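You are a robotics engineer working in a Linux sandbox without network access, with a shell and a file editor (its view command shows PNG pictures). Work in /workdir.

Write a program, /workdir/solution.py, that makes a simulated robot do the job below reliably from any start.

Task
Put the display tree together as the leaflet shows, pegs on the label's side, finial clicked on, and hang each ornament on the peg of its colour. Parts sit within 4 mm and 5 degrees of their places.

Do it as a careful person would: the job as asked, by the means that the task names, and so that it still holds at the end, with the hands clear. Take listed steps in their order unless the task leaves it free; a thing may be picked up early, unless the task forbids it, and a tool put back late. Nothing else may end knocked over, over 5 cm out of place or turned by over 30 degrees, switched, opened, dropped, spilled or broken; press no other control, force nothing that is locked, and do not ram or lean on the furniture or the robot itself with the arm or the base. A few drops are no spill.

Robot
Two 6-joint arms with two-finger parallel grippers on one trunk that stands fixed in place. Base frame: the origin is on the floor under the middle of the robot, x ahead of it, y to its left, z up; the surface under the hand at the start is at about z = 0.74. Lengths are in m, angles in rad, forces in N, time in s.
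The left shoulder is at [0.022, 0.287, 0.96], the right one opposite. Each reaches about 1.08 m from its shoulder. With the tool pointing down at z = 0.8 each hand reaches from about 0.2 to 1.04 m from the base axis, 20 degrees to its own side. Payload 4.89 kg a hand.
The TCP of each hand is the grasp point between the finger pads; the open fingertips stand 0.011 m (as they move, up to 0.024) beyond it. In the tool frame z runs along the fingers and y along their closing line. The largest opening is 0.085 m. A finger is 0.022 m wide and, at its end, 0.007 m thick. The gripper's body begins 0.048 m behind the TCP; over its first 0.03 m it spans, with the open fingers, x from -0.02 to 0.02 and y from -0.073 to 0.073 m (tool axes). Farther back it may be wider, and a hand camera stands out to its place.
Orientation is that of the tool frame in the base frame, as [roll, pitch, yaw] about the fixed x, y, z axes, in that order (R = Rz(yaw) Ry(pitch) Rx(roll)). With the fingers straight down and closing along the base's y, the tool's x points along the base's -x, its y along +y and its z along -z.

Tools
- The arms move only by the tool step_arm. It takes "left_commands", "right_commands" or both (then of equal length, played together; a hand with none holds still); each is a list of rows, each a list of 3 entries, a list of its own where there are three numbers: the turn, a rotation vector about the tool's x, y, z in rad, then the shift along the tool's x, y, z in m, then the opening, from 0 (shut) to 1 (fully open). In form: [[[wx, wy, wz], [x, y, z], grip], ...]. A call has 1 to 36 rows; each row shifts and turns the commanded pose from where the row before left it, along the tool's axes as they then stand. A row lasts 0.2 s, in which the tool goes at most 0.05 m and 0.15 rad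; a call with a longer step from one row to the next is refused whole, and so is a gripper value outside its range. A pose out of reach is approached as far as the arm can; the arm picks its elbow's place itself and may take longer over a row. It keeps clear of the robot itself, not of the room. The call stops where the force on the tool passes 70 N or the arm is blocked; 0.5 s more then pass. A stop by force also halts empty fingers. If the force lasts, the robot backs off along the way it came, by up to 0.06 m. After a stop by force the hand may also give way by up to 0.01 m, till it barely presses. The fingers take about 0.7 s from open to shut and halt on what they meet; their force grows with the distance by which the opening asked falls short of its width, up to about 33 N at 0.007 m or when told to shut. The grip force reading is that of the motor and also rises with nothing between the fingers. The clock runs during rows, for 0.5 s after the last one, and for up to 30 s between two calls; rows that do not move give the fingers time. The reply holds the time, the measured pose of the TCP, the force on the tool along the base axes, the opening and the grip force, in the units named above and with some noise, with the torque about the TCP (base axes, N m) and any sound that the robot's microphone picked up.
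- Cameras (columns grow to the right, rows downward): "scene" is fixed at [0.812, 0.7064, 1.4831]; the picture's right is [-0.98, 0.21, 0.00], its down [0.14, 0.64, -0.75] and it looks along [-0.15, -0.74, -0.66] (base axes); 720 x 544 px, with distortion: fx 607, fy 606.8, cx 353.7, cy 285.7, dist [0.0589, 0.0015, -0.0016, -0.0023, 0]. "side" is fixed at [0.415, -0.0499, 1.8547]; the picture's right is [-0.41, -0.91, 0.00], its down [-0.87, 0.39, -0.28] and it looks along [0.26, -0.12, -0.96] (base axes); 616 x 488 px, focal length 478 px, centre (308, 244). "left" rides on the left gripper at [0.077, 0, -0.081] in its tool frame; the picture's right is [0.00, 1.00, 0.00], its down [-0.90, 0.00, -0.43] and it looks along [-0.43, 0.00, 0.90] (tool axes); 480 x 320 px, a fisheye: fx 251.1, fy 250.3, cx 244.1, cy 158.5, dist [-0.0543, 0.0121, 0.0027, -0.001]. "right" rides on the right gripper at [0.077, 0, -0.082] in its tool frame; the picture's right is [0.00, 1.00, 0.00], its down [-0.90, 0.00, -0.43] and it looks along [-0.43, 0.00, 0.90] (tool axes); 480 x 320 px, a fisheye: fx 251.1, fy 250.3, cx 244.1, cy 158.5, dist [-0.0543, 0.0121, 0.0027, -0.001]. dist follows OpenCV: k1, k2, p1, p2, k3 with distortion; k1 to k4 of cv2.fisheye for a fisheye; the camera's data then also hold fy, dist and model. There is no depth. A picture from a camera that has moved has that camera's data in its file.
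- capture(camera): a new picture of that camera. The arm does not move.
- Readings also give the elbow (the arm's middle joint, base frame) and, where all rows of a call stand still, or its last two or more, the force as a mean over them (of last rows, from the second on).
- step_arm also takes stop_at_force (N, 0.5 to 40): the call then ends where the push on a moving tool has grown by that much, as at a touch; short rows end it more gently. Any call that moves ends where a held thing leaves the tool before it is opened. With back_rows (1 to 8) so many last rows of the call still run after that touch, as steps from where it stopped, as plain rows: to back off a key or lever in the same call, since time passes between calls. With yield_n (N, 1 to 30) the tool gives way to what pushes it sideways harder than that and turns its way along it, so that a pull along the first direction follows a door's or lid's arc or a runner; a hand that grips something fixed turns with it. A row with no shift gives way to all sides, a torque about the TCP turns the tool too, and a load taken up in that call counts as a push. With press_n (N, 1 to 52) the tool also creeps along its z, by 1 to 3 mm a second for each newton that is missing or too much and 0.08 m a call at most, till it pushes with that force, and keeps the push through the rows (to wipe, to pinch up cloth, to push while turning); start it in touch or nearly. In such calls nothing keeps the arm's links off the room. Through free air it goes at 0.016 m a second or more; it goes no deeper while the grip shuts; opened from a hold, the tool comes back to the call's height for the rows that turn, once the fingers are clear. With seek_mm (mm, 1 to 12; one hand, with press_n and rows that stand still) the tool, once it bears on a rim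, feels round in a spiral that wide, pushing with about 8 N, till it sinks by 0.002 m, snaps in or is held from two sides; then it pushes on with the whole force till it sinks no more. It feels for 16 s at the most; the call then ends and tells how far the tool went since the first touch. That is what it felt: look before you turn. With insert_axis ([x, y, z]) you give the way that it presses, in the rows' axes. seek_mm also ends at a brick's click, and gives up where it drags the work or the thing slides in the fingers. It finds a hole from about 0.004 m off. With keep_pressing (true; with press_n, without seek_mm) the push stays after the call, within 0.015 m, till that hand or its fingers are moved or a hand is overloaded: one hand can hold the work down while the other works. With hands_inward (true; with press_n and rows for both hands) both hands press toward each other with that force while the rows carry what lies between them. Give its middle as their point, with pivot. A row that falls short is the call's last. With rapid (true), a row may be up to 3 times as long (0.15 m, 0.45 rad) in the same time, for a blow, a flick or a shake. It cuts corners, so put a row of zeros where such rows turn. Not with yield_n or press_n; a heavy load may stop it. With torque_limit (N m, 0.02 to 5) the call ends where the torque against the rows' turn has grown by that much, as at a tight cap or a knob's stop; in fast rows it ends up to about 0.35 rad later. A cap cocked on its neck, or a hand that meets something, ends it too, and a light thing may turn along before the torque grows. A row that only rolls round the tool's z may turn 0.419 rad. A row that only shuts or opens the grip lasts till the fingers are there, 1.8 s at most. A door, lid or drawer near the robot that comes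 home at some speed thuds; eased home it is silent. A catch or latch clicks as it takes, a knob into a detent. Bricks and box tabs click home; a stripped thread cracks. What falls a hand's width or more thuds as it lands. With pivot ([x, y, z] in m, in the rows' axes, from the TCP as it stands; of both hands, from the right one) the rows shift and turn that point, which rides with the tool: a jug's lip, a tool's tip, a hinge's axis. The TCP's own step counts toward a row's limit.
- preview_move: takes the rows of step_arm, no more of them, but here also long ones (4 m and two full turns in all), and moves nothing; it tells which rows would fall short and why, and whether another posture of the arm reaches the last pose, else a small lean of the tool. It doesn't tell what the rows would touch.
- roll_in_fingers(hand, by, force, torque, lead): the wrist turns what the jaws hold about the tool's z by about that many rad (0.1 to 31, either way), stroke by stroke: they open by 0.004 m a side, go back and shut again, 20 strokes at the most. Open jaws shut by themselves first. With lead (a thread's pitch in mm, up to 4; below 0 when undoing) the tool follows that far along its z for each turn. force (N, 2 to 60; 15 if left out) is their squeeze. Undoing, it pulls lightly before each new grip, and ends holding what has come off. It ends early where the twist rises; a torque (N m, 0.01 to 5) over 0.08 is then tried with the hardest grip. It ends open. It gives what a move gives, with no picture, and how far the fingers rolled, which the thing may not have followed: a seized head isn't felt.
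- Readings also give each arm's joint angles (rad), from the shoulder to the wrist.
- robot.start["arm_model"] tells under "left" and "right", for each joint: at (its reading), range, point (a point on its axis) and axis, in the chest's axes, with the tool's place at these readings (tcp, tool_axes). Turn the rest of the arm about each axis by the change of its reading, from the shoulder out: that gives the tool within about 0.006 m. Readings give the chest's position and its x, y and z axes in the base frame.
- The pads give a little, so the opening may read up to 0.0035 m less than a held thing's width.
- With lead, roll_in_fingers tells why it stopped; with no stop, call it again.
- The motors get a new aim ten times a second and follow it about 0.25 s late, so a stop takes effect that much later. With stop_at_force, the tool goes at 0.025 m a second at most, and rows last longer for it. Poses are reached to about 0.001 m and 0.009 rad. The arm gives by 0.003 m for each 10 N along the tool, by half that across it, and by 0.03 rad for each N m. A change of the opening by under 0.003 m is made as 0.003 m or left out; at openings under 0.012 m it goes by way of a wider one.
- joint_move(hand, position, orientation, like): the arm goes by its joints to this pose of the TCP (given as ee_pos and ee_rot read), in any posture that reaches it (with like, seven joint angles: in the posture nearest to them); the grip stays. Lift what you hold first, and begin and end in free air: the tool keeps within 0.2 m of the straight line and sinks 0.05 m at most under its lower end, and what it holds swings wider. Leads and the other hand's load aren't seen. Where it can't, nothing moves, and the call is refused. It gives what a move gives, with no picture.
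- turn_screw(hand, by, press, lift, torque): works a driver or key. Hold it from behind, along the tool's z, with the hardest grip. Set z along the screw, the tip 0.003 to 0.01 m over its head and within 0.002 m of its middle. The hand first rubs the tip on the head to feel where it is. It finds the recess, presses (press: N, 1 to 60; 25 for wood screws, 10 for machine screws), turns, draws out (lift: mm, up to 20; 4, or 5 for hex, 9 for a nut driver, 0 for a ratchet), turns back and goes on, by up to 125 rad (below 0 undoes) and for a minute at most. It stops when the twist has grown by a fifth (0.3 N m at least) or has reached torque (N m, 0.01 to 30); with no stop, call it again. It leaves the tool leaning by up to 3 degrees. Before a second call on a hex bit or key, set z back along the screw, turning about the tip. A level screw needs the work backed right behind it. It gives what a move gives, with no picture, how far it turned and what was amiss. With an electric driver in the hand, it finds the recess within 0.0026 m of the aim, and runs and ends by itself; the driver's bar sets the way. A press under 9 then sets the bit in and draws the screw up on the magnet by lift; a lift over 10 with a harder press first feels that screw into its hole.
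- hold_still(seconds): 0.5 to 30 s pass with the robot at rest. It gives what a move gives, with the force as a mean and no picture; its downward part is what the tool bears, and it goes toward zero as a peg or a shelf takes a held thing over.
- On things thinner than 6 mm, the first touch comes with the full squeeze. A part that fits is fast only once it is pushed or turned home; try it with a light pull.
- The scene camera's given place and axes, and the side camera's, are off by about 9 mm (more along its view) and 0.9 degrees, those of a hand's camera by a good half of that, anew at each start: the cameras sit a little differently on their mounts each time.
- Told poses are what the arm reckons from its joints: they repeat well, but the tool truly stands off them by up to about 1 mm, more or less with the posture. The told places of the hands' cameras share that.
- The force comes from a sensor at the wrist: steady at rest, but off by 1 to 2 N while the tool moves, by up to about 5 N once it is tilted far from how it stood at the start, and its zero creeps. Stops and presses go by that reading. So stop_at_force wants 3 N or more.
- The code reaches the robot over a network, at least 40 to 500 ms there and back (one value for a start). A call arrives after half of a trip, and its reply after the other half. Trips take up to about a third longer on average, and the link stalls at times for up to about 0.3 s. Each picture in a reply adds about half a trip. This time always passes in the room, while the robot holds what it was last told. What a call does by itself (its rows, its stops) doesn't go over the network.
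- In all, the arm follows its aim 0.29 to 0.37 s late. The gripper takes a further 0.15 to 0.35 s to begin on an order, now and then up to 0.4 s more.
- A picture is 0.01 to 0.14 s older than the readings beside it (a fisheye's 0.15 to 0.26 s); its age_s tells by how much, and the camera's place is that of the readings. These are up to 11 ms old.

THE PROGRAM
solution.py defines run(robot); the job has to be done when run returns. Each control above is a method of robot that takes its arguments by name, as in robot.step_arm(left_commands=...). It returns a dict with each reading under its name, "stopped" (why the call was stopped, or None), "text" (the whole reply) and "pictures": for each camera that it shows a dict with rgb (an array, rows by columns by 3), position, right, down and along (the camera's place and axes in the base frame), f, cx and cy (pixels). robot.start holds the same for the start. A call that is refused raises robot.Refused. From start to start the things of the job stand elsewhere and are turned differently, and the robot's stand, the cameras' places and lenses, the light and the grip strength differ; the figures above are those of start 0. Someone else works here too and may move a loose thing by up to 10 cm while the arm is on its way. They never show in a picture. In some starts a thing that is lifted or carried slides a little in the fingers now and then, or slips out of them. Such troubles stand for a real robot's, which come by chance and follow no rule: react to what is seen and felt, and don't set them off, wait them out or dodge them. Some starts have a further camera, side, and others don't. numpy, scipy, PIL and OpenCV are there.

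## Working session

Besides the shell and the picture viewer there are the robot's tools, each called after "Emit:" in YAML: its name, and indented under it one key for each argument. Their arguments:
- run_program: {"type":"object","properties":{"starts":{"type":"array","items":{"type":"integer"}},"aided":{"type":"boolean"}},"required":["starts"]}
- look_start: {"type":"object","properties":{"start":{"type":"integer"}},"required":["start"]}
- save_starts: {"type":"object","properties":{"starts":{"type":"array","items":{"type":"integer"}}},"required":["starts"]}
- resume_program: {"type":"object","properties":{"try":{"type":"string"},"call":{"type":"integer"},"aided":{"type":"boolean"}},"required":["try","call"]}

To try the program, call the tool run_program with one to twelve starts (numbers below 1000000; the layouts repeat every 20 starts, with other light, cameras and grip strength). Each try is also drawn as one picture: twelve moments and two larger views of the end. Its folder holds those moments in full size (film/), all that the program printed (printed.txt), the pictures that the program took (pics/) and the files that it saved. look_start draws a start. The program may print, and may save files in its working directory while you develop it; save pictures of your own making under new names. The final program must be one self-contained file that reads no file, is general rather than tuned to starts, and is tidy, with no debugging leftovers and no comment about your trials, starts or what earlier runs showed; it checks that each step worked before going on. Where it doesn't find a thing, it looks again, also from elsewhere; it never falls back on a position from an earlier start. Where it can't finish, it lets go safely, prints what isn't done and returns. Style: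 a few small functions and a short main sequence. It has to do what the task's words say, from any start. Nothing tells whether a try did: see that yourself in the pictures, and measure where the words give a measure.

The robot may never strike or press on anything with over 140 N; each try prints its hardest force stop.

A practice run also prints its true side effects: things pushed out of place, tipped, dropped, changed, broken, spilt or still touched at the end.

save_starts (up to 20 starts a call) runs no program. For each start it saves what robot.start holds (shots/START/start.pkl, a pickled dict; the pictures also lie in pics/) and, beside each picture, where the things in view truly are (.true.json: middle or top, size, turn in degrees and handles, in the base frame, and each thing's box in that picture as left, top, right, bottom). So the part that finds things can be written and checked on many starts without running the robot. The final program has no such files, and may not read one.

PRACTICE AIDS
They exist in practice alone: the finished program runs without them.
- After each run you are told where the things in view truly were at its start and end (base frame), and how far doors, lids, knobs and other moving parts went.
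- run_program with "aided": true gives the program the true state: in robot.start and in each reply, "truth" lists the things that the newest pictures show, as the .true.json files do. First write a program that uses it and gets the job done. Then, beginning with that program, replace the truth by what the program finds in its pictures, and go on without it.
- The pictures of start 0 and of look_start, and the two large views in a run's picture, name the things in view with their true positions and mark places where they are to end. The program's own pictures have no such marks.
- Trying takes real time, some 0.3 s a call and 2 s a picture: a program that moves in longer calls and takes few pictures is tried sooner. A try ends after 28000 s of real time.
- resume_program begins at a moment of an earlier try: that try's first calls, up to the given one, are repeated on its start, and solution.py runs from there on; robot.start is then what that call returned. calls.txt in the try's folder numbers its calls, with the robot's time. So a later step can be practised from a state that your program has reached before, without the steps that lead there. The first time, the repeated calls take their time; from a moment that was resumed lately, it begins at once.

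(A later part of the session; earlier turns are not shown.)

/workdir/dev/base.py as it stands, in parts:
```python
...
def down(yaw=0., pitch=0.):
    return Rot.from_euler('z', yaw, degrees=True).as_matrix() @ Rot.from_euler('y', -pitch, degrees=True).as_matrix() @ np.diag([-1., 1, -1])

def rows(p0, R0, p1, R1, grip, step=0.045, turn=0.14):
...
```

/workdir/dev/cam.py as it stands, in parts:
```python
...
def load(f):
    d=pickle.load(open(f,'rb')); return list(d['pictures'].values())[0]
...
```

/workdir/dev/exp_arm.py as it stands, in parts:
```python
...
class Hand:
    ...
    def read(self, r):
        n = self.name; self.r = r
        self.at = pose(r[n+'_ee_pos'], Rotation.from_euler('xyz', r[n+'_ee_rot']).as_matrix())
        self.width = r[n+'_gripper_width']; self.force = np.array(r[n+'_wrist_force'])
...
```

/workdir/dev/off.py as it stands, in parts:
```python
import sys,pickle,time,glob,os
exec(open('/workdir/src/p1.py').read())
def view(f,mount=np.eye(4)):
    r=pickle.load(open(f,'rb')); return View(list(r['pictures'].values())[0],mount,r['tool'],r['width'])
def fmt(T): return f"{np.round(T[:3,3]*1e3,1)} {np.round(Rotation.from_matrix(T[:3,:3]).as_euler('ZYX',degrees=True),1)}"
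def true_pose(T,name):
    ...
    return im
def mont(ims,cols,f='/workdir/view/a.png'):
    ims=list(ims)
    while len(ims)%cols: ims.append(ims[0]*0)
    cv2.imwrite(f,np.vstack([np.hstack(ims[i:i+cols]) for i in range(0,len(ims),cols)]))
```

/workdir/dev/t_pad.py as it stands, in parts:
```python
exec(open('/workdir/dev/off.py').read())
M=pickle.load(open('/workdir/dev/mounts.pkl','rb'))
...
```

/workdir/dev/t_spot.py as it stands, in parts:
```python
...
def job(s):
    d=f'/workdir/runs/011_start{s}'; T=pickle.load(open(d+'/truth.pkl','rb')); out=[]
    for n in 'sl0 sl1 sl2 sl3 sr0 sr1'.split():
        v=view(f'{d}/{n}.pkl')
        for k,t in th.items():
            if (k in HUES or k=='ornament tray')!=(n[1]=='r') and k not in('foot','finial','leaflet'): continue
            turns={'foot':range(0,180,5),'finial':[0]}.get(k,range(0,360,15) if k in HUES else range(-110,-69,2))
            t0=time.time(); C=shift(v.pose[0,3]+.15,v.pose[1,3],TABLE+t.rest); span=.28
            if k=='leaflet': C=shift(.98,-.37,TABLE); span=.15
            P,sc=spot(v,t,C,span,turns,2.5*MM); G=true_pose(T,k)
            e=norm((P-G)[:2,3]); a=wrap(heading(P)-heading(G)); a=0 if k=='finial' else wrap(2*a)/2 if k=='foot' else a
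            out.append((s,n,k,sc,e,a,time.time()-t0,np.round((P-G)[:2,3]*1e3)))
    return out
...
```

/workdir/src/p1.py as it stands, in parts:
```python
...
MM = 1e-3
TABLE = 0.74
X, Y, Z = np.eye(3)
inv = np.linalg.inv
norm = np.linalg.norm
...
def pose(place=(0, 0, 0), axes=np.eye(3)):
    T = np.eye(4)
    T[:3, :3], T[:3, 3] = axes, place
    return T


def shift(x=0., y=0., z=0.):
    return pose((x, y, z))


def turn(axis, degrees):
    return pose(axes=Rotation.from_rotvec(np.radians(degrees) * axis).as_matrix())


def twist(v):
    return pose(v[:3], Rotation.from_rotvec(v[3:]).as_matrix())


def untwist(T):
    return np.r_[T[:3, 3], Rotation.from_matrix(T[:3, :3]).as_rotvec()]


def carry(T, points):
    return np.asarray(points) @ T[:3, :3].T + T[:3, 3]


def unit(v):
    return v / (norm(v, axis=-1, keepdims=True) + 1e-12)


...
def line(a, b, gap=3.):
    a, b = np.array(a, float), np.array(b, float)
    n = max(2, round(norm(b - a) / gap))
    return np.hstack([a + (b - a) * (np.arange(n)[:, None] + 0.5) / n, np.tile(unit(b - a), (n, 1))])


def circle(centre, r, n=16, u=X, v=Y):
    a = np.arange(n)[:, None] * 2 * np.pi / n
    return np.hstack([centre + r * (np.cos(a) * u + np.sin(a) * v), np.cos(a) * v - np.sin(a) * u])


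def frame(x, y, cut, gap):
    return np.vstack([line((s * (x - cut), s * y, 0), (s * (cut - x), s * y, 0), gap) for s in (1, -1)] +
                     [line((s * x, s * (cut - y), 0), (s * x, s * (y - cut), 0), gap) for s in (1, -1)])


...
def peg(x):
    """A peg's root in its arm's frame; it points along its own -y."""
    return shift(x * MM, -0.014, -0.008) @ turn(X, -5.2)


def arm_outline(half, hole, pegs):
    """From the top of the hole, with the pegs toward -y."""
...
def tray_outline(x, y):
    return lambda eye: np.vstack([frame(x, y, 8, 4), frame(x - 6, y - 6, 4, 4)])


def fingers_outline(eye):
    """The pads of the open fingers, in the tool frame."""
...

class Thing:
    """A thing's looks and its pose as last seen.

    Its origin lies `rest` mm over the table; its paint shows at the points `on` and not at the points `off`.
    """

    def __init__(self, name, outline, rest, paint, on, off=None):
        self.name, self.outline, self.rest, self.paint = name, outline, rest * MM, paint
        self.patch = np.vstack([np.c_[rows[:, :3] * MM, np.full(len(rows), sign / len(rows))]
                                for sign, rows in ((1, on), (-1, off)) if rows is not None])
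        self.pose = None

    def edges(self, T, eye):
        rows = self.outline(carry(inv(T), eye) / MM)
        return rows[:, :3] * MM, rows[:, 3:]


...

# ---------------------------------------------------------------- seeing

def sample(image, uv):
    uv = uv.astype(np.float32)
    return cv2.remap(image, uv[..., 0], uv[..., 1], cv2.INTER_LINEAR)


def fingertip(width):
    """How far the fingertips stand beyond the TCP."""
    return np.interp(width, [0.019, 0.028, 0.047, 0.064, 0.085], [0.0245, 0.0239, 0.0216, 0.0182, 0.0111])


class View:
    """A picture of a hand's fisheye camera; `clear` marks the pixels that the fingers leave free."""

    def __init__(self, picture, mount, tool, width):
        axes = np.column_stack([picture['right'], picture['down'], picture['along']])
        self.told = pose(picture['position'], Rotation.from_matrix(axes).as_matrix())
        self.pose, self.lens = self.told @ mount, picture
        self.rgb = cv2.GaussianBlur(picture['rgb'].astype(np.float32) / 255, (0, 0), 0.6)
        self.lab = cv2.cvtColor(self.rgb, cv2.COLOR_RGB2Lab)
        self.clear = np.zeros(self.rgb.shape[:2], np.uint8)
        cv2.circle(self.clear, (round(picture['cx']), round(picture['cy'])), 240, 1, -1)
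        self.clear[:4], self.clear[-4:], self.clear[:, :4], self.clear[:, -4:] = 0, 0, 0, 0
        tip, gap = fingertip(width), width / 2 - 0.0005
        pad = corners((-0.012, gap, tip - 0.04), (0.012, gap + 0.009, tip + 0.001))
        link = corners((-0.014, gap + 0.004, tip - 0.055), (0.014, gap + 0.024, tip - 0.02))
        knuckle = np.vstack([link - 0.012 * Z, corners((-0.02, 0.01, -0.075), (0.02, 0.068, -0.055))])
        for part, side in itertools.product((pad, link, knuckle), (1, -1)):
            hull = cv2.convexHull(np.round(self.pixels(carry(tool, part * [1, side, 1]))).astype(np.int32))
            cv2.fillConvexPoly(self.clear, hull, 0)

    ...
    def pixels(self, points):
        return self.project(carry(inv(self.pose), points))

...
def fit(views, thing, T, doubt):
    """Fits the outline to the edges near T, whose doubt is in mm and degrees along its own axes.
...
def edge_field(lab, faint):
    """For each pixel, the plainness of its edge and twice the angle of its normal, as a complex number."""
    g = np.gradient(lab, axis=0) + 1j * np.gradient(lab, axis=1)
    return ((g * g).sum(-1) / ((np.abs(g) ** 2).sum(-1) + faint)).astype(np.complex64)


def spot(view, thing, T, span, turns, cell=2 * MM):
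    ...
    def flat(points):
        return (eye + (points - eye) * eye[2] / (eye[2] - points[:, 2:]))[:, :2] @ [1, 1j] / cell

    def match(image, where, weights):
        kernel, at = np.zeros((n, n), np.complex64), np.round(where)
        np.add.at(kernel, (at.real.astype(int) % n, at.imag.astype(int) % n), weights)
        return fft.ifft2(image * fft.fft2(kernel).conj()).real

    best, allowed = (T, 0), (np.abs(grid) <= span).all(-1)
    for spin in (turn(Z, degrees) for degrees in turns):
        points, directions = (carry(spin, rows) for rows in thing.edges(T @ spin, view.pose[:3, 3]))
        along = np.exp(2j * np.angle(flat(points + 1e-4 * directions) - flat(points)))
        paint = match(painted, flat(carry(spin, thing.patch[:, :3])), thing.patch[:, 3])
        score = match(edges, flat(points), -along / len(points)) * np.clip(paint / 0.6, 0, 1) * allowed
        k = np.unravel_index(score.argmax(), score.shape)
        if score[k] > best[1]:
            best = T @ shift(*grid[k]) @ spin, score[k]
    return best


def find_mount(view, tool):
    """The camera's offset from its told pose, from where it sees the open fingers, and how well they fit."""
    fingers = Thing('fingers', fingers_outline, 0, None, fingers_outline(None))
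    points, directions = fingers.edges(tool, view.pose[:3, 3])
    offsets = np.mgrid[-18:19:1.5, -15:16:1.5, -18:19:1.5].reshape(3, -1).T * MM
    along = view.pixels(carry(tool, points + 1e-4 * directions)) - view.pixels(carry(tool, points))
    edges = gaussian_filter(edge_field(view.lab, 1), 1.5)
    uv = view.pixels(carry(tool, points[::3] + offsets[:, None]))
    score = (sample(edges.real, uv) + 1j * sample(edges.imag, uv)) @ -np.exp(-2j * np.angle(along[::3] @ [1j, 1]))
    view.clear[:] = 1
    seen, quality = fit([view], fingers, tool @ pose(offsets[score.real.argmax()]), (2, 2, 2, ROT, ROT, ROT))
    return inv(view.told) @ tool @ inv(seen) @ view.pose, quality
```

View /workdir/runs/010_start1/film.png

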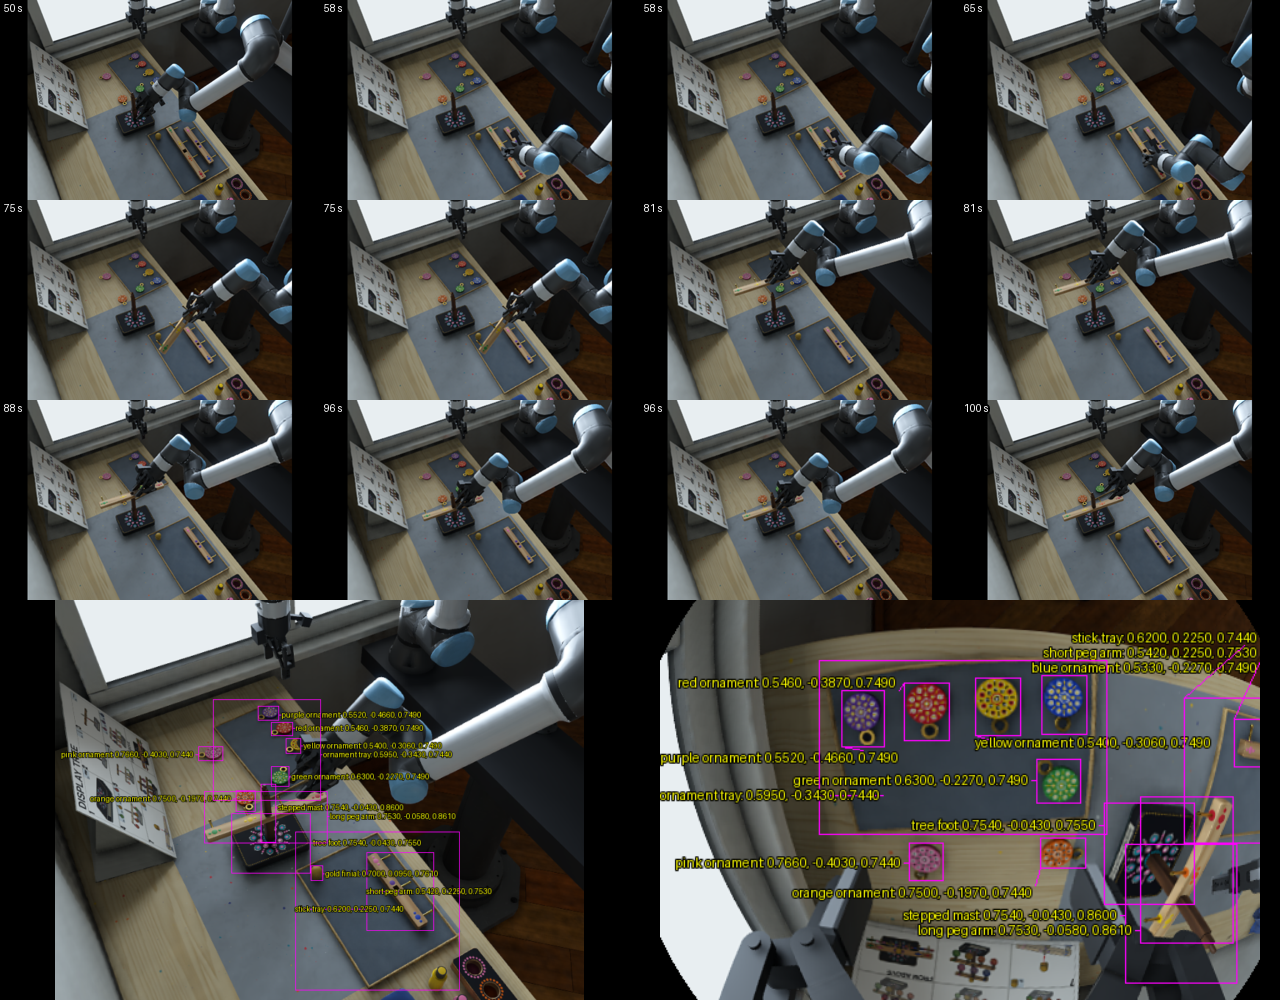

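```bash
cd /workdir; python3 - <<'E'
s=open('src/p1.py').read()
s=s.replace('''    def __init__(self, picture, mount, tool, width):
        axes = np.column_stack([picture['right'], picture['down'], picture['along']])
        self.told = pose(picture['position'], Rotation.from_matrix(axes).as_matrix())
        self.pose, self.lens = self.told @ mount, picture
''','''    def __init__(self, picture, tool, width, camera):
        self.pose, self.lens = tool @ camera, picture
''')
i=s.index('def find_mount')
s=s[:i]+'''def find_camera(pictures, tool):
    """The camera's pose in the tool frame, from where it sees the open fingers; `tool` goes with the last picture."""
    axes = Rotation.from_matrix(np.column_stack([pictures[-1][axis] for axis in ('right', 'down', 'along')]))
    told = inv(tool) @ pose(pictures[-1]['position'], axes.as_matrix())
    views = [View(picture, np.eye(4), OPEN, told) for picture in pictures]
    for view in views:
        view.clear[:] = 1
    fingers = Thing('fingers', fingers_outline, 0, None, fingers_outline(None))
    points, directions = (rows[::3] for rows in fingers.edges(np.eye(4), told[:3, 3]))
    offsets = np.mgrid[-18:19:1.5, -15:16:1.5, -18:19:1.5].reshape(3, -1).T * MM
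    along = (view.pixels(points + 1e-4 * directions) - view.pixels(points)) @ [1j, 1]
    edges, uv = gaussian_filter(sum(edge_field(view.lab, 1) for view in views), 1.5), view.pixels(points + offsets[:, None])
    score = ((sample(edges.real, uv) + 1j * sample(edges.imag, uv)) @ -np.exp(-2j * np.angle(along))).real
    fits = [fit(views, fingers, pose(offset), (2, 2, 2, 0.3, 0.3, 0.3)) for offset in offsets[np.argsort(-score)[:6]]]
    return inv(max(fits, key=lambda found: found[1])[0]) @ told
'''
s=s.replace("TABLE = 0.74\n","TABLE = 0.74\nOPEN = 0.085\n")
open('src/p1.py','w').write(s)
s=open('dev/off.py').read()
s=s.replace('''def view(f,mount=np.eye(4)):
    r=pickle.load(open(f,'rb')); return View(list(r['pictures'].values())[0],mount,r['tool'],r['width'])''','''def view(f,camera):
    r=pickle.load(open(f,'rb')); return View(list(r['pictures'].values())[0],r['tool'],r['width'],camera)''')
open('dev/off.py','w').write(s)
E
cat > dev/t_fing.py <<'E'
exec(open('/workdir/dev/off.py').read())
from multiprocessing import Pool
M=pickle.load(open('/workdir/dev/mounts.pkl','rb'))
def job(key):
    s,h=key; out=[]
    for pat in (f's{h}?',f'c{h}[0-2]',f'c{h}[34]'):
        rs=[pickle.load(open(f,'rb')) for f in sorted(glob.glob(f'/workdir/runs/011_start{s}/{pat}.pkl'))]
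        out.append(find_camera([list(r['pictures'].values())[0] for r in rs],rs[-1]['tool']))
    return out
if __name__=='__main__':
    t0=time.time(); keys=list(M); R=Pool(2).map(job,keys); print(time.time()-t0)
    pickle.dump({k:r[0] for k,r in zip(keys,R)},open('/workdir/dev/cams.pkl','wb'))
    for k,r in zip(keys,R): print(k,np.round(inv(r[0])[:3,3]*1e3,1),[np.round((inv(c)-inv(r[0]))[:3,3]*1e3,1).tolist() for c in r[1:]],[np.round(np.degrees(untwist(inv(r[0])@c)[3:]),1).tolist() for c in r[1:]],np.round(np.degrees(untwist(M[k])[3:]),1),np.round(np.degrees(untwist(inv(turn(Z,90)@turn(X,-25.5))@r[0])[3:]),1))
E
python3 dev/t_fing.py
cat > /tmp/a.py <<'E'
exec(open('/workdir/dev/off.py').read())
C=pickle.load(open('/workdir/dev/cams.pkl','rb')); rows=[]
for s in range(20,30):
    T=pickle.load(open(f'/workdir/runs/011_start{s}/truth.pkl','rb')); F=true_pose(T,'foot'); row=[]
    for side in (0,180):
        best=None
        for n in 'sl0 sl1 sl2 sl3 sr0 sr1'.split():
            v=view(f'/workdir/runs/011_start{s}/{n}.pkl',C[s,n[1]]); P=F@turn(Z,side)
            g=np.stack(np.broadcast_arrays(np.arange(-95,95,.6)[None],-60.,np.arange(5,-38,-.6)[:,None]),-1)*MM
            uv=v.pixels(carry(P,g)); e=carry(inv(P),v.pose[:3,3])-[0,-.06,-.015]; q=-e[1]/norm(e)**2*(sample(v.clear,uv).mean()>.7)
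            if best is None or q>best[0]: best=q,n,sample(v.rgb,uv)
        im=(255*best[2][...,::-1]**.7).astype(np.uint8).copy(); cv2.putText(im,'%s %.2f'%(best[1],best[0]),(0,10),0,.4,(0,255,0)); row.append(im)
    rows.append(np.hstack(row))
cv2.imwrite('/workdir/view/a.png',np.vstack(rows))
E
python3 /tmp/a.py
```

```text
10.796070098876953
(20, 'l') [ -1.4  42.8 108.6] [[-0.0, 0.0, 0.0], [0.0, 0.0, 0.0]] [[0.1, -0.1, 0.0], [0.1, -0.0, -0.0]] [-0.1 -0.1 -0. ] [-0.2  0.1  0.1]
(20, 'r') [ -4.7  38.8 112.1] [[-0.0, 0.0, -0.2], [0.0, 0.0, -0.2]] [[0.1, -0.2, 0.1], [0.1, -0.2, 0.1]] [ 0.1  0.1 -0.2] [-0.   0.2  0.2]
(21, 'l') [ 5.4 31.9 93.6] [[0.0, 0.1, -0.1], [-0.0, 0.0, -0.1]] [[0.1, -0.1, -0.0], [0.0, -0.1, 0.0]] [-0.3  0.1  0.1] [-0.2  0.2 -0.1]
(21, 'r') [  2.2  32.5 100.6] [[0.0, 0.1, -0.2], [-0.0, 0.0, -0.1]] [[-0.0, -0.0, -0.1], [-0.1, -0.2, 0.0]] [-0.1 -0.5 -0.2] [ 0.  -0.1 -0.2]
(22, 'l') [  5.2  31.9 111.8] [[-0.0, 0.0, 0.0], [-0.0, 0.1, -0.0]] [[0.0, -0.1, 0.0], [0.1, -0.2, 0.1]] [-0.2  0.7 -0.1] [-0.2  0.6 -0.2]
(22, 'r') [ -1.6  34.  111.9] [[-0.0, 0.0, -0.0], [0.0, 0.0, -0.0]] [[0.1, -0.1, -0.0], [-0.0, -0.0, 0.0]] [-0.3 -0.5 -0. ] [-0.  -0.2 -0.3]
(23, 'l') [ -1.6  36.7 118.8] [[-0.0, 0.1, -0.0], [-0.0, 0.1, -0.2]] [[0.1, -0.1, -0.0], [0.1, -0.1, 0.1]] [-1.5  2.5 -0. ] [-0.2  0.4  0.3]
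(23, 'r') [  5.2  37.6 118.4] [[0.0, 0.0, -0.0], [0.0, 0.1, -0.0]] [[-0.0, -0.1, -0.0], [-0.0, 0.0, 0.0]] [-0.1 -0.3  0. ] [-0.1 -0.2 -0.5]
(24, 'l') [ -0.8  34.7 112.8] [[-0.0, -0.0, 0.1], [-0.0, 0.1, -0.0]] [[0.1, -0.0, 0.0], [0.2, 0.0, 0.0]] [-0.6 -0.5  0.9] [-0.5 -0.3  0. ]
(24, 'r') [ -0.2  32.6 103.4] [[-0.0, 0.0, 0.0], [0.0, 0.0, 0.0]] [[0.1, 0.0, -0.0], [0.1, -0.0, -0.0]] [0.2 0.8 0.1] [0.1 0.5 0.3]
(25, 'l') [ -3.   35.  115.2] [[-0.0, -0.0, 0.0], [-0.0, 0.0, -0.0]] [[-0.0, 0.0, 0.0], [0.0, -0.1, 0.1]] [ 0.3  0.2 -0. ] [ 0.   0.2 -0.3]
(25, 'r') [  4.9  37.3 112.2] [[0.0, 0.1, -0.3], [-0.0, 0.1, -0.4]] [[0.1, -0.1, -0.0], [-0.0, -0.2, 0.1]] [-0.4  0.4 -0.1] [-0.1  0.3  0. ]
(26, 'l') [ -1.8  41.7 110.2] [[-0.1, -0.0, 0.0], [-0.0, 0.0, -0.1]] [[0.0, -0.0, 0.2], [0.1, -0.1, 0.1]] [-0.1 -0.4 -0.5] [-0.1 -0.2 -0.6]
(26, 'r') [ -1.5  38.8 101.8] [[-0.0, -0.0, 0.0], [0.0, 0.0, 0.1]] [[-0.0, -0.0, 0.0], [0.0, 0.0, 0.0]] [-0.7  0.  -0.2] [-0.3  0.1 -0. ]
(27, 'l') [  0.6  34.6 110.6] [[-0.0, -0.0, -0.0], [-0.1, -0.0, -0.1]] [[-0.0, -0.0, 0.0], [-0.1, -0.1, 0.1]] [ 0.1  0.2 -0. ] [ 0.1  0.2 -0.5]
(27, 'r') [ 2.9 33.7 99.2] [[-0.0, -0.0, 0.0], [0.0, 0.0, 0.0]] [[-0.1, 0.1, 0.0], [0.1, 0.1, -0.0]] [-0.8 -0.1  0. ] [-0.2  0.1  0.1]
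(28, 'l') [  1.5  37.  115.1] [[-0.0, -0.0, 0.0], [-0.0, -0.0, -0.0]] [[0.0, -0.1, 0.1], [-0.0, 0.0, 0.0]] [ 0.1 -0.5 -0.2] [-0.  -0.3 -0.3]
(28, 'r') [  0.5  39.6 104.5] [[-0.0, 0.2, -0.2], [-0.0, 0.2, -0.1]] [[0.1, -0.1, -0.1], [0.1, -0.1, -0.0]] [-0.4  0.6 -0.4] [-0.1  0.4  0.4]
(29, 'l') [ 0.7 35.5 97.9] [[0.0, 0.0, -0.1], [-0.0, 0.0, -0.1]] [[0.1, 0.0, 0.0], [0.0, -0.0, 0.0]] [-0.5 -0.1 -0.1] [-0.2 -0.  -0. ]
(29, 'r') [ 4.1 35.4 93.7] [[0.0, -0.0, -0.0], [0.0, 0.0, 0.0]] [[-0.1, -0.0, -0.0], [-0.0, -0.1, 0.0]] [-0.6  0.7  0. ] [-0.2  0.5 -0.1]
```

View /workdir/view/a.png

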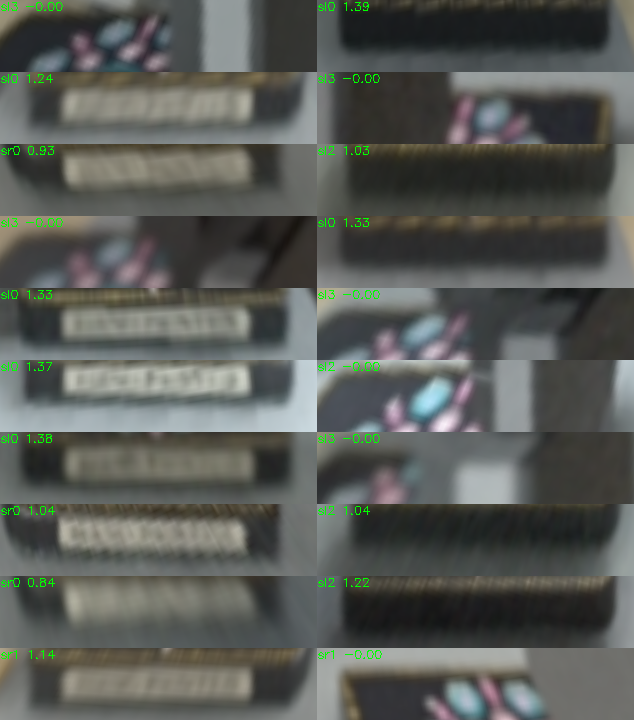

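```bash
cd /workdir; python3 - <<'E'
s=open('src/p1.py').read()
a=s.index('class Thing:'); b=s.index('# ---------------------------------------------------------------- seeing')
s=s[:a]+'''def slab(low, high, gap=6.):
    """Points that fill a box."""
    lines = [np.linspace(a, b, int(np.ceil((b - a) / gap)) + 1) for a, b in zip(low, high)]
    return np.array(list(itertools.product(*lines)))


class Thing:
    """A thing's looks and shape, its pose as last seen, and whether it still lies loose.

    Its origin lies `rest` mm over the table; its paint shows at the points `on` and not at the points `off`.
    `body` is its points for keeping clear of it, `turns` the headings to try for it, `width` its width in the fingers.
    """

    def __init__(self, name, outline, rest=0, paint=None, on=None, off=None, body=(), turns=(0,), width=0):
        self.name, self.outline, self.rest, self.paint = name, outline, rest * MM, paint
        self.patches = [(rows[:, :3] * MM, sign / len(rows)) for sign, rows in ((1, on), (-1, off)) if rows is not None]
        self.body = np.vstack([np.zeros((0, 3))] + [rows[:, :3] for rows in body]) * MM
        self.turns, self.width, self.pose, self.loose = turns, width * MM, None, True

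    def edges(self, T, eye):
        rows = self.outline(carry(inv(T), eye) / MM)
        return rows[:, :3] * MM, rows[:, 3:]


RING = np.array([33, 0, -4.5]) * MM
PEGS = {'long arm': dict(green=129, yellow=43, orange=-43, red=-129), 'short arm': dict(pink=86, purple=0, blue=-86)}
HUES = dict(green=122, yellow=50, orange=25, red=358, pink=328, purple=274, blue=224)


def make_things():
    """A paint is a hue, its spread, a range of saturation and a range of brightness."""
    bright, middle, all_round, across = (0.3, 9), np.zeros(3), range(0, 360, 3), range(-110, -69, 2)
    wood, brown, black = (40, 14, (0.22, 0.6), bright), (22, 16, (0.22, 0.8), (-1, 0.8)), (0, 999, (-1, 9), (-1, 0.5))
    gold, white = (46, 10, (0.48, 9), bright), (0, 999, (-1, 0.24), (0.6, 9))
    paints = {name: (hue, 13 if hue < 60 or hue > 340 else 24, (0.45 if hue < 60 else 0.22, 9), bright) for name, hue in HUES.items()}
    mast_ends = np.vstack([line(3 * X, 20 * X), line(195 * X, 212 * X)])
    round_mast = np.vstack([circle(-10 * X, 3), circle(232 * X, 3), circle((100, 20, 0), 3), circle((100, -20, 0), 3)])
    things = [
        Thing('foot', foot_outline, 30, black, frame(72, 52, 0, 3), None, [slab((-85, -60, 0), (85, 60, 0))], range(0, 180, 5)),
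        Thing('mast', mast_outline, 15, brown, mast_ends, round_mast, [slab((0, -10, -10), (223, 10, 10), 10)], all_round, 20),
        Thing('finial', finial_outline, 19, gold, circle(middle, 9), circle(middle, 21),
              [circle(middle, 14), circle(10 * Z, 10), circle(14 * Z, 3), circle(-17 * Z, 13)], [0], 28),
        Thing('leaflet', leaflet_outline, 0, white, line((-210, 10, 20), (210, 10, 20)), line((-210, -15, 0), (210, -15, 0)),
              [carry(turn(X, -27), slab((-210, 0, 0), (210, 0, 300), 12))], across)]
    for name, half, hole, colour, dot in (('long arm', 150, 8, 'orange', -43), ('short arm', 107, 5.8, 'purple', 16)):
        body = [slab((-half, -14, 0), (half, 14, 0))] + [slab((x, -46, -4), (x, -14, -4)) for x in PEGS[name].values()]
        outline = arm_outline(half, hole, PEGS[name].values())
        things.append(Thing(name, outline, 21, paints[colour], circle(dot * X, 3), None, body, all_round, 28))
    for name, half in (('stick tray', 120), ('ornament tray', 110)):
        rim = [frame(165, half, 0, 4), frame(159, half - 6, 0, 4)]
        things.append(Thing(name, tray_outline(165, half), 9, wood, frame(162, half - 3, 0, 4), frame(153, half - 12, 0, 4), rim, across))
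    for name, paint in paints.items():
        body = [circle(middle, r, 2 * r) for r in (24, 16, 6)] + [circle(RING / MM, 10)]
        things.append(Thing(name, ornament_outline, 12, paint, circle(middle, 21.5, 48), None, body, range(0, 360, 10), 48))
    return {thing.name: thing for thing in things}


'''+s[b:]
s=s.replace("paint = match(painted, flat(carry(spin, thing.patch[:, :3])), thing.patch[:, 3])","paint = sum(match(painted, flat(carry(spin, patch)), weight) for patch, weight in thing.patches)")
s=s.replace("fingers = Thing('fingers', fingers_outline, 0, None, fingers_outline(None))","fingers = Thing('fingers', fingers_outline)")
open('src/p1.py','w').write(s)
E
cat > src/p2.py <<'E'


# ---------------------------------------------------------------- moving

class Stuck(Exception):
    """A step cannot be done."""


def hand_at(point, bearing=0., tilt=0., spin=0.):
    """The tool pose that leans by `tilt` from straight down toward `bearing`; with no spin its camera trails."""
    return shift(*point) @ turn(Z, bearing) @ turn(Y, 180 - tilt) @ turn(Z, spin)


def apart(A, B):
    """The distance and the angle between two poses."""
    v = untwist(inv(A) @ B)
    return norm(v[:3]), np.degrees(norm(v[3:]))


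def near(A, B, distance, degrees):
    return np.all(np.less(apart(A, B), (distance, degrees)))


def at_height(T, z):
    return shift(z=z - T[2, 3]) @ T


class Hand:
    """One arm: `at` is its measured pose, `aim` the commanded one, `hold` the held thing's pose in the tool frame."""

    def __init__(self, robot, name):
        self.robot, self.name, self.side = robot, name, 1 if name == 'left' else -1
        self.read(robot.start)
        self.aim, self.grip, self.camera, self.hold = self.at, 1., None, None

    def read(self, reply):
        self.at = pose(reply[self.name + '_ee_pos'], Rotation.from_euler('xyz', reply[self.name + '_ee_rot']).as_matrix())
        self.width, self.force = reply[self.name + '_gripper_width'], np.array(reply[self.name + '_wrist_force'])
        self.reply = reply

    def wrist(self, T):
        """The last joint's angle for a tool pose, and how far the arm has to stretch for it."""
        centre = carry(T, -0.242 * Z) - [0.06, 0.42 * self.side, 0.96]
        swing = np.arctan2(centre[1], centre[0]) + self.side * np.arcsin(0.134 / np.hypot(*centre[:2]))
        normal = np.array([-np.sin(swing), np.cos(swing), 0])
        cross = unit(np.cross(T[:3, 2], normal))
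        roll = np.degrees(np.arctan2(-cross @ T[:3, 1], -cross @ T[:3, 0]))
        return roll, norm(centre - 0.1 * cross + self.side * 0.134 * normal)

    def reaches(self, T):
        roll, stretch = self.wrist(T)
        return abs(roll) < 170 and stretch < 0.805

    def between(self, A, B, s):
        """A pose on the way from A to B that keeps the last joint within its range."""
        z = unit(A[:3, 2] * (1 - s) + B[:3, 2] * s)
        x = unit(np.cross(Y, z))
        T = pose(A[:3, 3] * (1 - s) + B[:3, 3] * s, np.column_stack([x, np.cross(z, x), z]))
        return T @ turn(Z, self.wrist(T)[0] - self.wrist(A)[0] * (1 - s) - self.wrist(B)[0] * s)

    def move(self, *goals, step=0.04, rest=2, **options):
        """Goes straight through the goals, at most `step` a row. Returns whether nothing stopped it."""
        path = [self.aim]
        for goal in goals:
            start, (distance, angle) = path[-1], apart(path[-1], goal)
            n = int(1 + max(distance / step, angle / 8))
            spin, way = untwist(inv(start) @ goal) * [0, 0, 0, 1, 1, 1], goal[:3, 3] - start[:3, 3]
            path += [pose(way * s) @ start @ twist(spin * s) for s in np.arange(1, n + 1) / n]
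        for first in range(1, max(len(path), 2), 36 - rest):
            leg = [self.aim] + path[first:first + 36 - rest]
            leg += leg[-1:] * rest
            steps = [untwist(inv(a) @ b) for a, b in zip(leg, leg[1:])]
            rows = [[v[3:].tolist(), v[:3].tolist(), self.grip] for v in steps]
            self.read(self.robot.step_arm(**{self.name + '_commands': rows}, **options))
            self.aim = leg[-1] if near(leg[-1], self.at, 1.5 * MM, 0.8) and not self.reply['stopped'] else self.at
            if self.reply['stopped']:
                return False
        return True

    def go(self, *goals):
        """Goes through free air to the last goal. Returns whether it got there."""
        path = [self.aim]
        for goal in goals:
            start = path[-1]
            angle = abs(self.wrist(start)[0] - self.wrist(goal)[0]) + 60 * norm(goal[:3, 2] - start[:3, 2])
            n = int(1 + max(apart(start, goal)[0] / 0.035, angle / 7))
            path += [self.between(start, goal, s) for s in np.arange(1, n + 1) / n]
        went = self.move(*path[1:])
        if went and not near(self.at, goal, 1.5 * MM, 0.8):
            went = self.move(goal)
        return went and near(self.at, goal, 5 * MM, 3)

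    def fly(self, goal, height):
        """Rises, crosses over at the height or above, and comes down."""
        over = [at_height(T, max(height, T[2, 3])) for T in (self.aim, goal)]
        return self.go(*over, goal)

    def touch(self, goal, force=5, step=4 * MM):
        """Goes to the goal unless it meets something. Returns whether it got there."""
        return self.move(goal, step=step, stop_at_force=force)

    def fingers(self, width):
        self.grip = float(width / OPEN)
        self.move(rest=6)

    def picture(self):
        return self.robot.capture(camera=self.name)['pictures'][self.name]

    def look(self):
        return View(self.picture(), self.at, self.width, self.camera)


def obstacles(things, *skip):
    return np.vstack([carry(thing.pose, thing.body) for thing in things.values() if thing.pose is not None and thing not in skip])


def room(points, T, width):
    """The least distance from the hand at T, with its fingers that far apart, to the points."""
    p, gap, tip = carry(inv(T), points) / MM, width / 2 / MM, fingertip(width) / MM
    p[:, 1] = np.abs(p[:, 1])
    boxes = np.array([((-11, gap - 4, tip - 37), (11, gap + 8, tip)), ((-14, gap, tip - 67), (14, gap + 24, tip - 20)),
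                      ((-20, 0, -78), (20, 68, -45)), ((-55, 0, -200), (38, 45, -75)), ((38, 0, -115), (102, 25, -70)),
                      ((-60, 0, -310), (60, 60, -170))])
    beyond = np.maximum(boxes[:, 0] - p[:, None], p[:, None] - boxes[:, 1])
    return (norm(np.maximum(beyond, 0), axis=-1) + np.minimum(beyond.max(-1), 0)).min() * MM
E
cat > dev/hooks.py <<'E'


import pickle, time
LOG = open('log.txt', 'w')
TRUTH, COUNT = {}, [0]
def log(*a): print(*a, file=LOG, flush=True)
def fmt(T): return "[%.1f %.1f %.1f|%.1f %.1f %.1f]" % (*T[:3, 3]*1e3, *Rotation.from_matrix(T[:3, :3]).as_euler('ZYX', degrees=True))
def rel(A, B):
    v = untwist(inv(A)@B); return "(%.1f %.1f %.1f|%.1f %.1f %.1f)" % (*v[:3]*1e3, *np.degrees(v[3:]))
def true(name):
    key = {'foot': 'tree foot', 'mast': 'stepped mast', 'long arm': 'long peg arm', 'short arm': 'short peg arm', 'finial': 'gold finial'}.get(name, name if 'tray' in name or name == 'leaflet' else name+' ornament')
    t = TRUTH.get(key)
    return '' if t is None else 'TRUE %s yaw %s tilt %s z %s' % (t['centre'], t.get('yaw'), t.get('tilt'), t.get('foot_top_z'))
_move, _look, _fit, _spot, _step = Hand.move, Hand.look, fit, spot, [0]
def move(self, *goals, **kw):
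    ok = _move(self, *goals, **kw); r = self.reply
    extra = [l[:150] for l in r['text'].split('\n') if not l.startswith(('left_', 'right_', 'chest', 'time', 'truth')) and 'joints allow' not in l]
    log('%5.0f %s' % (r['time'], self.name[0]), fmt(self.at), 'off', rel(goals[-1], self.at) if goals else '', 'F', self.force.tolist(), 'w %.1f' % (self.width*1e3), 'roll %.0f' % np.degrees(r[self.name+'_joint angles'][-1]), *extra)
    return ok
def picture(self):
    r = self.robot.capture(camera=self.name); TRUTH.clear(); TRUTH.update({t['name']: t for t in r.get('truth', [])})
    COUNT[0] += 1; p = dict(r['pictures'][self.name]); p['n'] = COUNT[0]
    pickle.dump(dict(picture=p, tool=self.at, width=self.width, camera=self.camera, truth=dict(TRUTH), hand=self.name), open('v%03d.pkl' % COUNT[0], 'wb'))
    return p
FITS = []
def fit(views, thing, T, doubt):
    P, q = _fit(views, thing, T, doubt)
    if thing.name != 'fingers':
        n = views[-1].lens['n']; FITS.append((n, thing.name, T, P, q, doubt)); pickle.dump(FITS, open('fits.pkl', 'wb'))
        log('      fit v%d' % n, thing.name, fmt(P), 'moved', rel(T, P), 'q %.2f' % q, true(thing.name) if n == COUNT[0] else '')
    return P, q
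def spot(view, thing, T, *a, **k):
    P, s = _spot(view, thing, T, *a, **k)
    if s > 0.1: log('      spot v%d' % view.lens['n'], thing.name, fmt(P), 's %.2f' % s)
    return P, s
Hand.move, Hand.picture = move, picture
E
cat > dev/exp_orn.py <<'E'


def run(robot):
    L, R = Hand(robot, 'left'), Hand(robot, 'right'); things = make_things()
    L.grip = 1.; L.fly(hand_at((.45, .33, 1.08)), 1.05)
    pics = [R.picture()]; R.go(hand_at((.6, -.3, 1.0))); pics.append(R.picture()); R.camera = find_camera(pics, R.at)
    view = R.look()
    for c in HUES:
        t = things[c]; t.pose, s = spot(view, t, shift(.65, -.33, .752), .2, t.turns)
    arm = things['long arm']; arm.pose = shift(.7535, -.0425, .869)@turn(Z, -5)
    for c, lean, phi in (('green', 12, 0), ('yellow', 0, 20), ('orange', 12, 0)):
        t = things[c]
        G = hand_at((0, 0, -.0075), phi+180, lean)@shift(.004 if lean else 0, 0, -fingertip(.048))@shift(z=-.0015*(lean > 0))
        log(c, 'roll', R.wrist(t.pose@G))
        R.grip = .064/OPEN
        R.fly(shift(z=.06)@t.pose@G, .9); view = R.look()
        t.pose, s = spot(view, t, at_height(t.pose, .752), .03, t.turns, 1*MM); t.pose, q = fit([view], t, t.pose, (2, 2, 4, 3, 3, 5))
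        R.move(shift(z=.02)@t.pose@G); t.pose, q = fit([R.look()], t, t.pose, (2, 2, 2, 3, 3, 3))
        R.touch(t.pose@G); R.fingers(0); hold = inv(R.at)@t.pose
        R.move(shift(z=.05)@R.aim); hold = inv(R.at)@fit([R.look()], t, R.at@hold, (2, 2, 2, 3, 3, 3))[0]
        def on(d, drop=0):
            root = arm.pose@peg(PEGS['long arm'][c])
            return root@shift(0, -d, -drop)@turn(X, 5.2-(22-lean))@pose(axes=np.column_stack([Z, -X, -Y]))@pose(-RING)@inv(hold)
        R.fly(on(.07), .87); R.move(on(.045)); view = R.look()
        hold = inv(R.at)@fit([view], t, R.at@hold, (1, 1, 1, 2, 2, 2))[0]; arm.pose = fit([view], arm, arm.pose, (2, 2, 1, 1, 1, 2))[0]
        R.move(on(.037)); view = R.look(); fit([view], t, R.at@hold, (1, 1, 1, 2, 2, 2)); fit([view], arm, arm.pose, (2, 2, 1, 1, 1, 2))
        ok = R.touch(on(.015), 4, .002); R.look()
        if not ok: return
        R.touch(on(.015, .003), 4, .001); R.fingers(.062); R.look()
        R.move(R.aim@shift(z=-.05)); view = R.look()
        fit([view], t, arm.pose@peg(PEGS['long arm'][c])@shift(0, -.015, -.0035)@turn(X, 5.2)@pose(axes=np.column_stack([Z, -X, -Y]))@pose(-RING), (3, 3, 3, 10, 5, 5))
E
cat > build.sh <<'E'
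#!/bin/bash
cd /workdir; cat "$@" > solution.py; python3 -c "import ast;ast.parse(open('/workdir/solution.py').read())" && wc -l solution.py
E
chmod +x build.sh; ./build.sh src/p1.py src/p2.py dev/hooks.py dev/exp_orn.py
```

```text
548 solution.py
```

Emit:
resume_program:
  try: "010_start1"
  call: 48
  aided: true

```text
start 1: the program ran to its end; ended at 207 s after 66 calls; force stops 0; side effects: none; picture: runs/012_start1/film.png
truly, at the start (base frame, m): tree foot middle [0.846, 0.052, 0.755], turned -96.0 degrees; stepped mast middle [0.7, 0.254, 0.755], turned -90.0 degrees; red ornament middle [0.546, -0.387, 0.749], turned -86.0 degrees; orange ornament middle [0.75, -0.197, 0.744], turned -5.0 degrees; yellow ornament middle [0.54, -0.306, 0.749], turned -82.0 degrees; green ornament middle [0.63, -0.227, 0.749], turned 136.0 degrees; long peg arm middle [0.616, 0.225, 0.753], turned -90.0 degrees; blue ornament middle [0.533, -0.227, 0.749], turned -87.0 degrees; purple ornament middle [0.552, -0.466, 0.749], turned -82.0 degrees; pink ornament middle [0.766, -0.403, 0.744], turned -105.0 degrees; short peg arm middle [0.542, 0.225, 0.753], turned -90.0 degrees; gold finial middle [0.7, 0.095, 0.761], turned 90.0 degrees; ornament tray middle [0.595, -0.343, 0.744], turned -86.0 degrees; stick tray middle [0.62, 0.225, 0.744], turned -90.0 degrees; yellow fabric paint middle [0.61, 0.45, 0.779], turned -60.0 degrees
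truly, at the end (base frame, m): tree foot middle [0.754, -0.043, 0.755], turned -5.0 degrees; stepped mast middle [0.756, -0.043, 0.86], turned 175.0 degrees; red ornament middle [0.546, -0.387, 0.749], turned -86.0 degrees; orange ornament middle [0.71, -0.069, 0.836], turned 3.0 degrees; yellow ornament middle [0.796, -0.07, 0.832], turned 3.0 degrees; green ornament middle [0.881, -0.083, 0.828], turned -3.0 degrees; long peg arm middle [0.755, -0.058, 0.861], turned -5.0 degrees; blue ornament middle [0.533, -0.227, 0.749], turned -87.0 degrees; purple ornament middle [0.552, -0.466, 0.749], turned -82.0 degrees; pink ornament middle [0.766, -0.403, 0.744], turned -105.0 degrees; short peg arm middle [0.542, 0.225, 0.753], turned -90.0 degrees; gold finial middle [0.7, 0.095, 0.761], turned 90.0 degrees; ornament tray middle [0.595, -0.343, 0.744], turned -86.0 degrees; yellow fabric paint middle [0.61, 0.45, 0.779], turned -60.0 degrees; leaflet middle [1.035, -0.338, 0.873], turned -100.0 degrees; fabric paint caddy middle [0.525, 0.52, 0.753], turned -90.0 degrees
```

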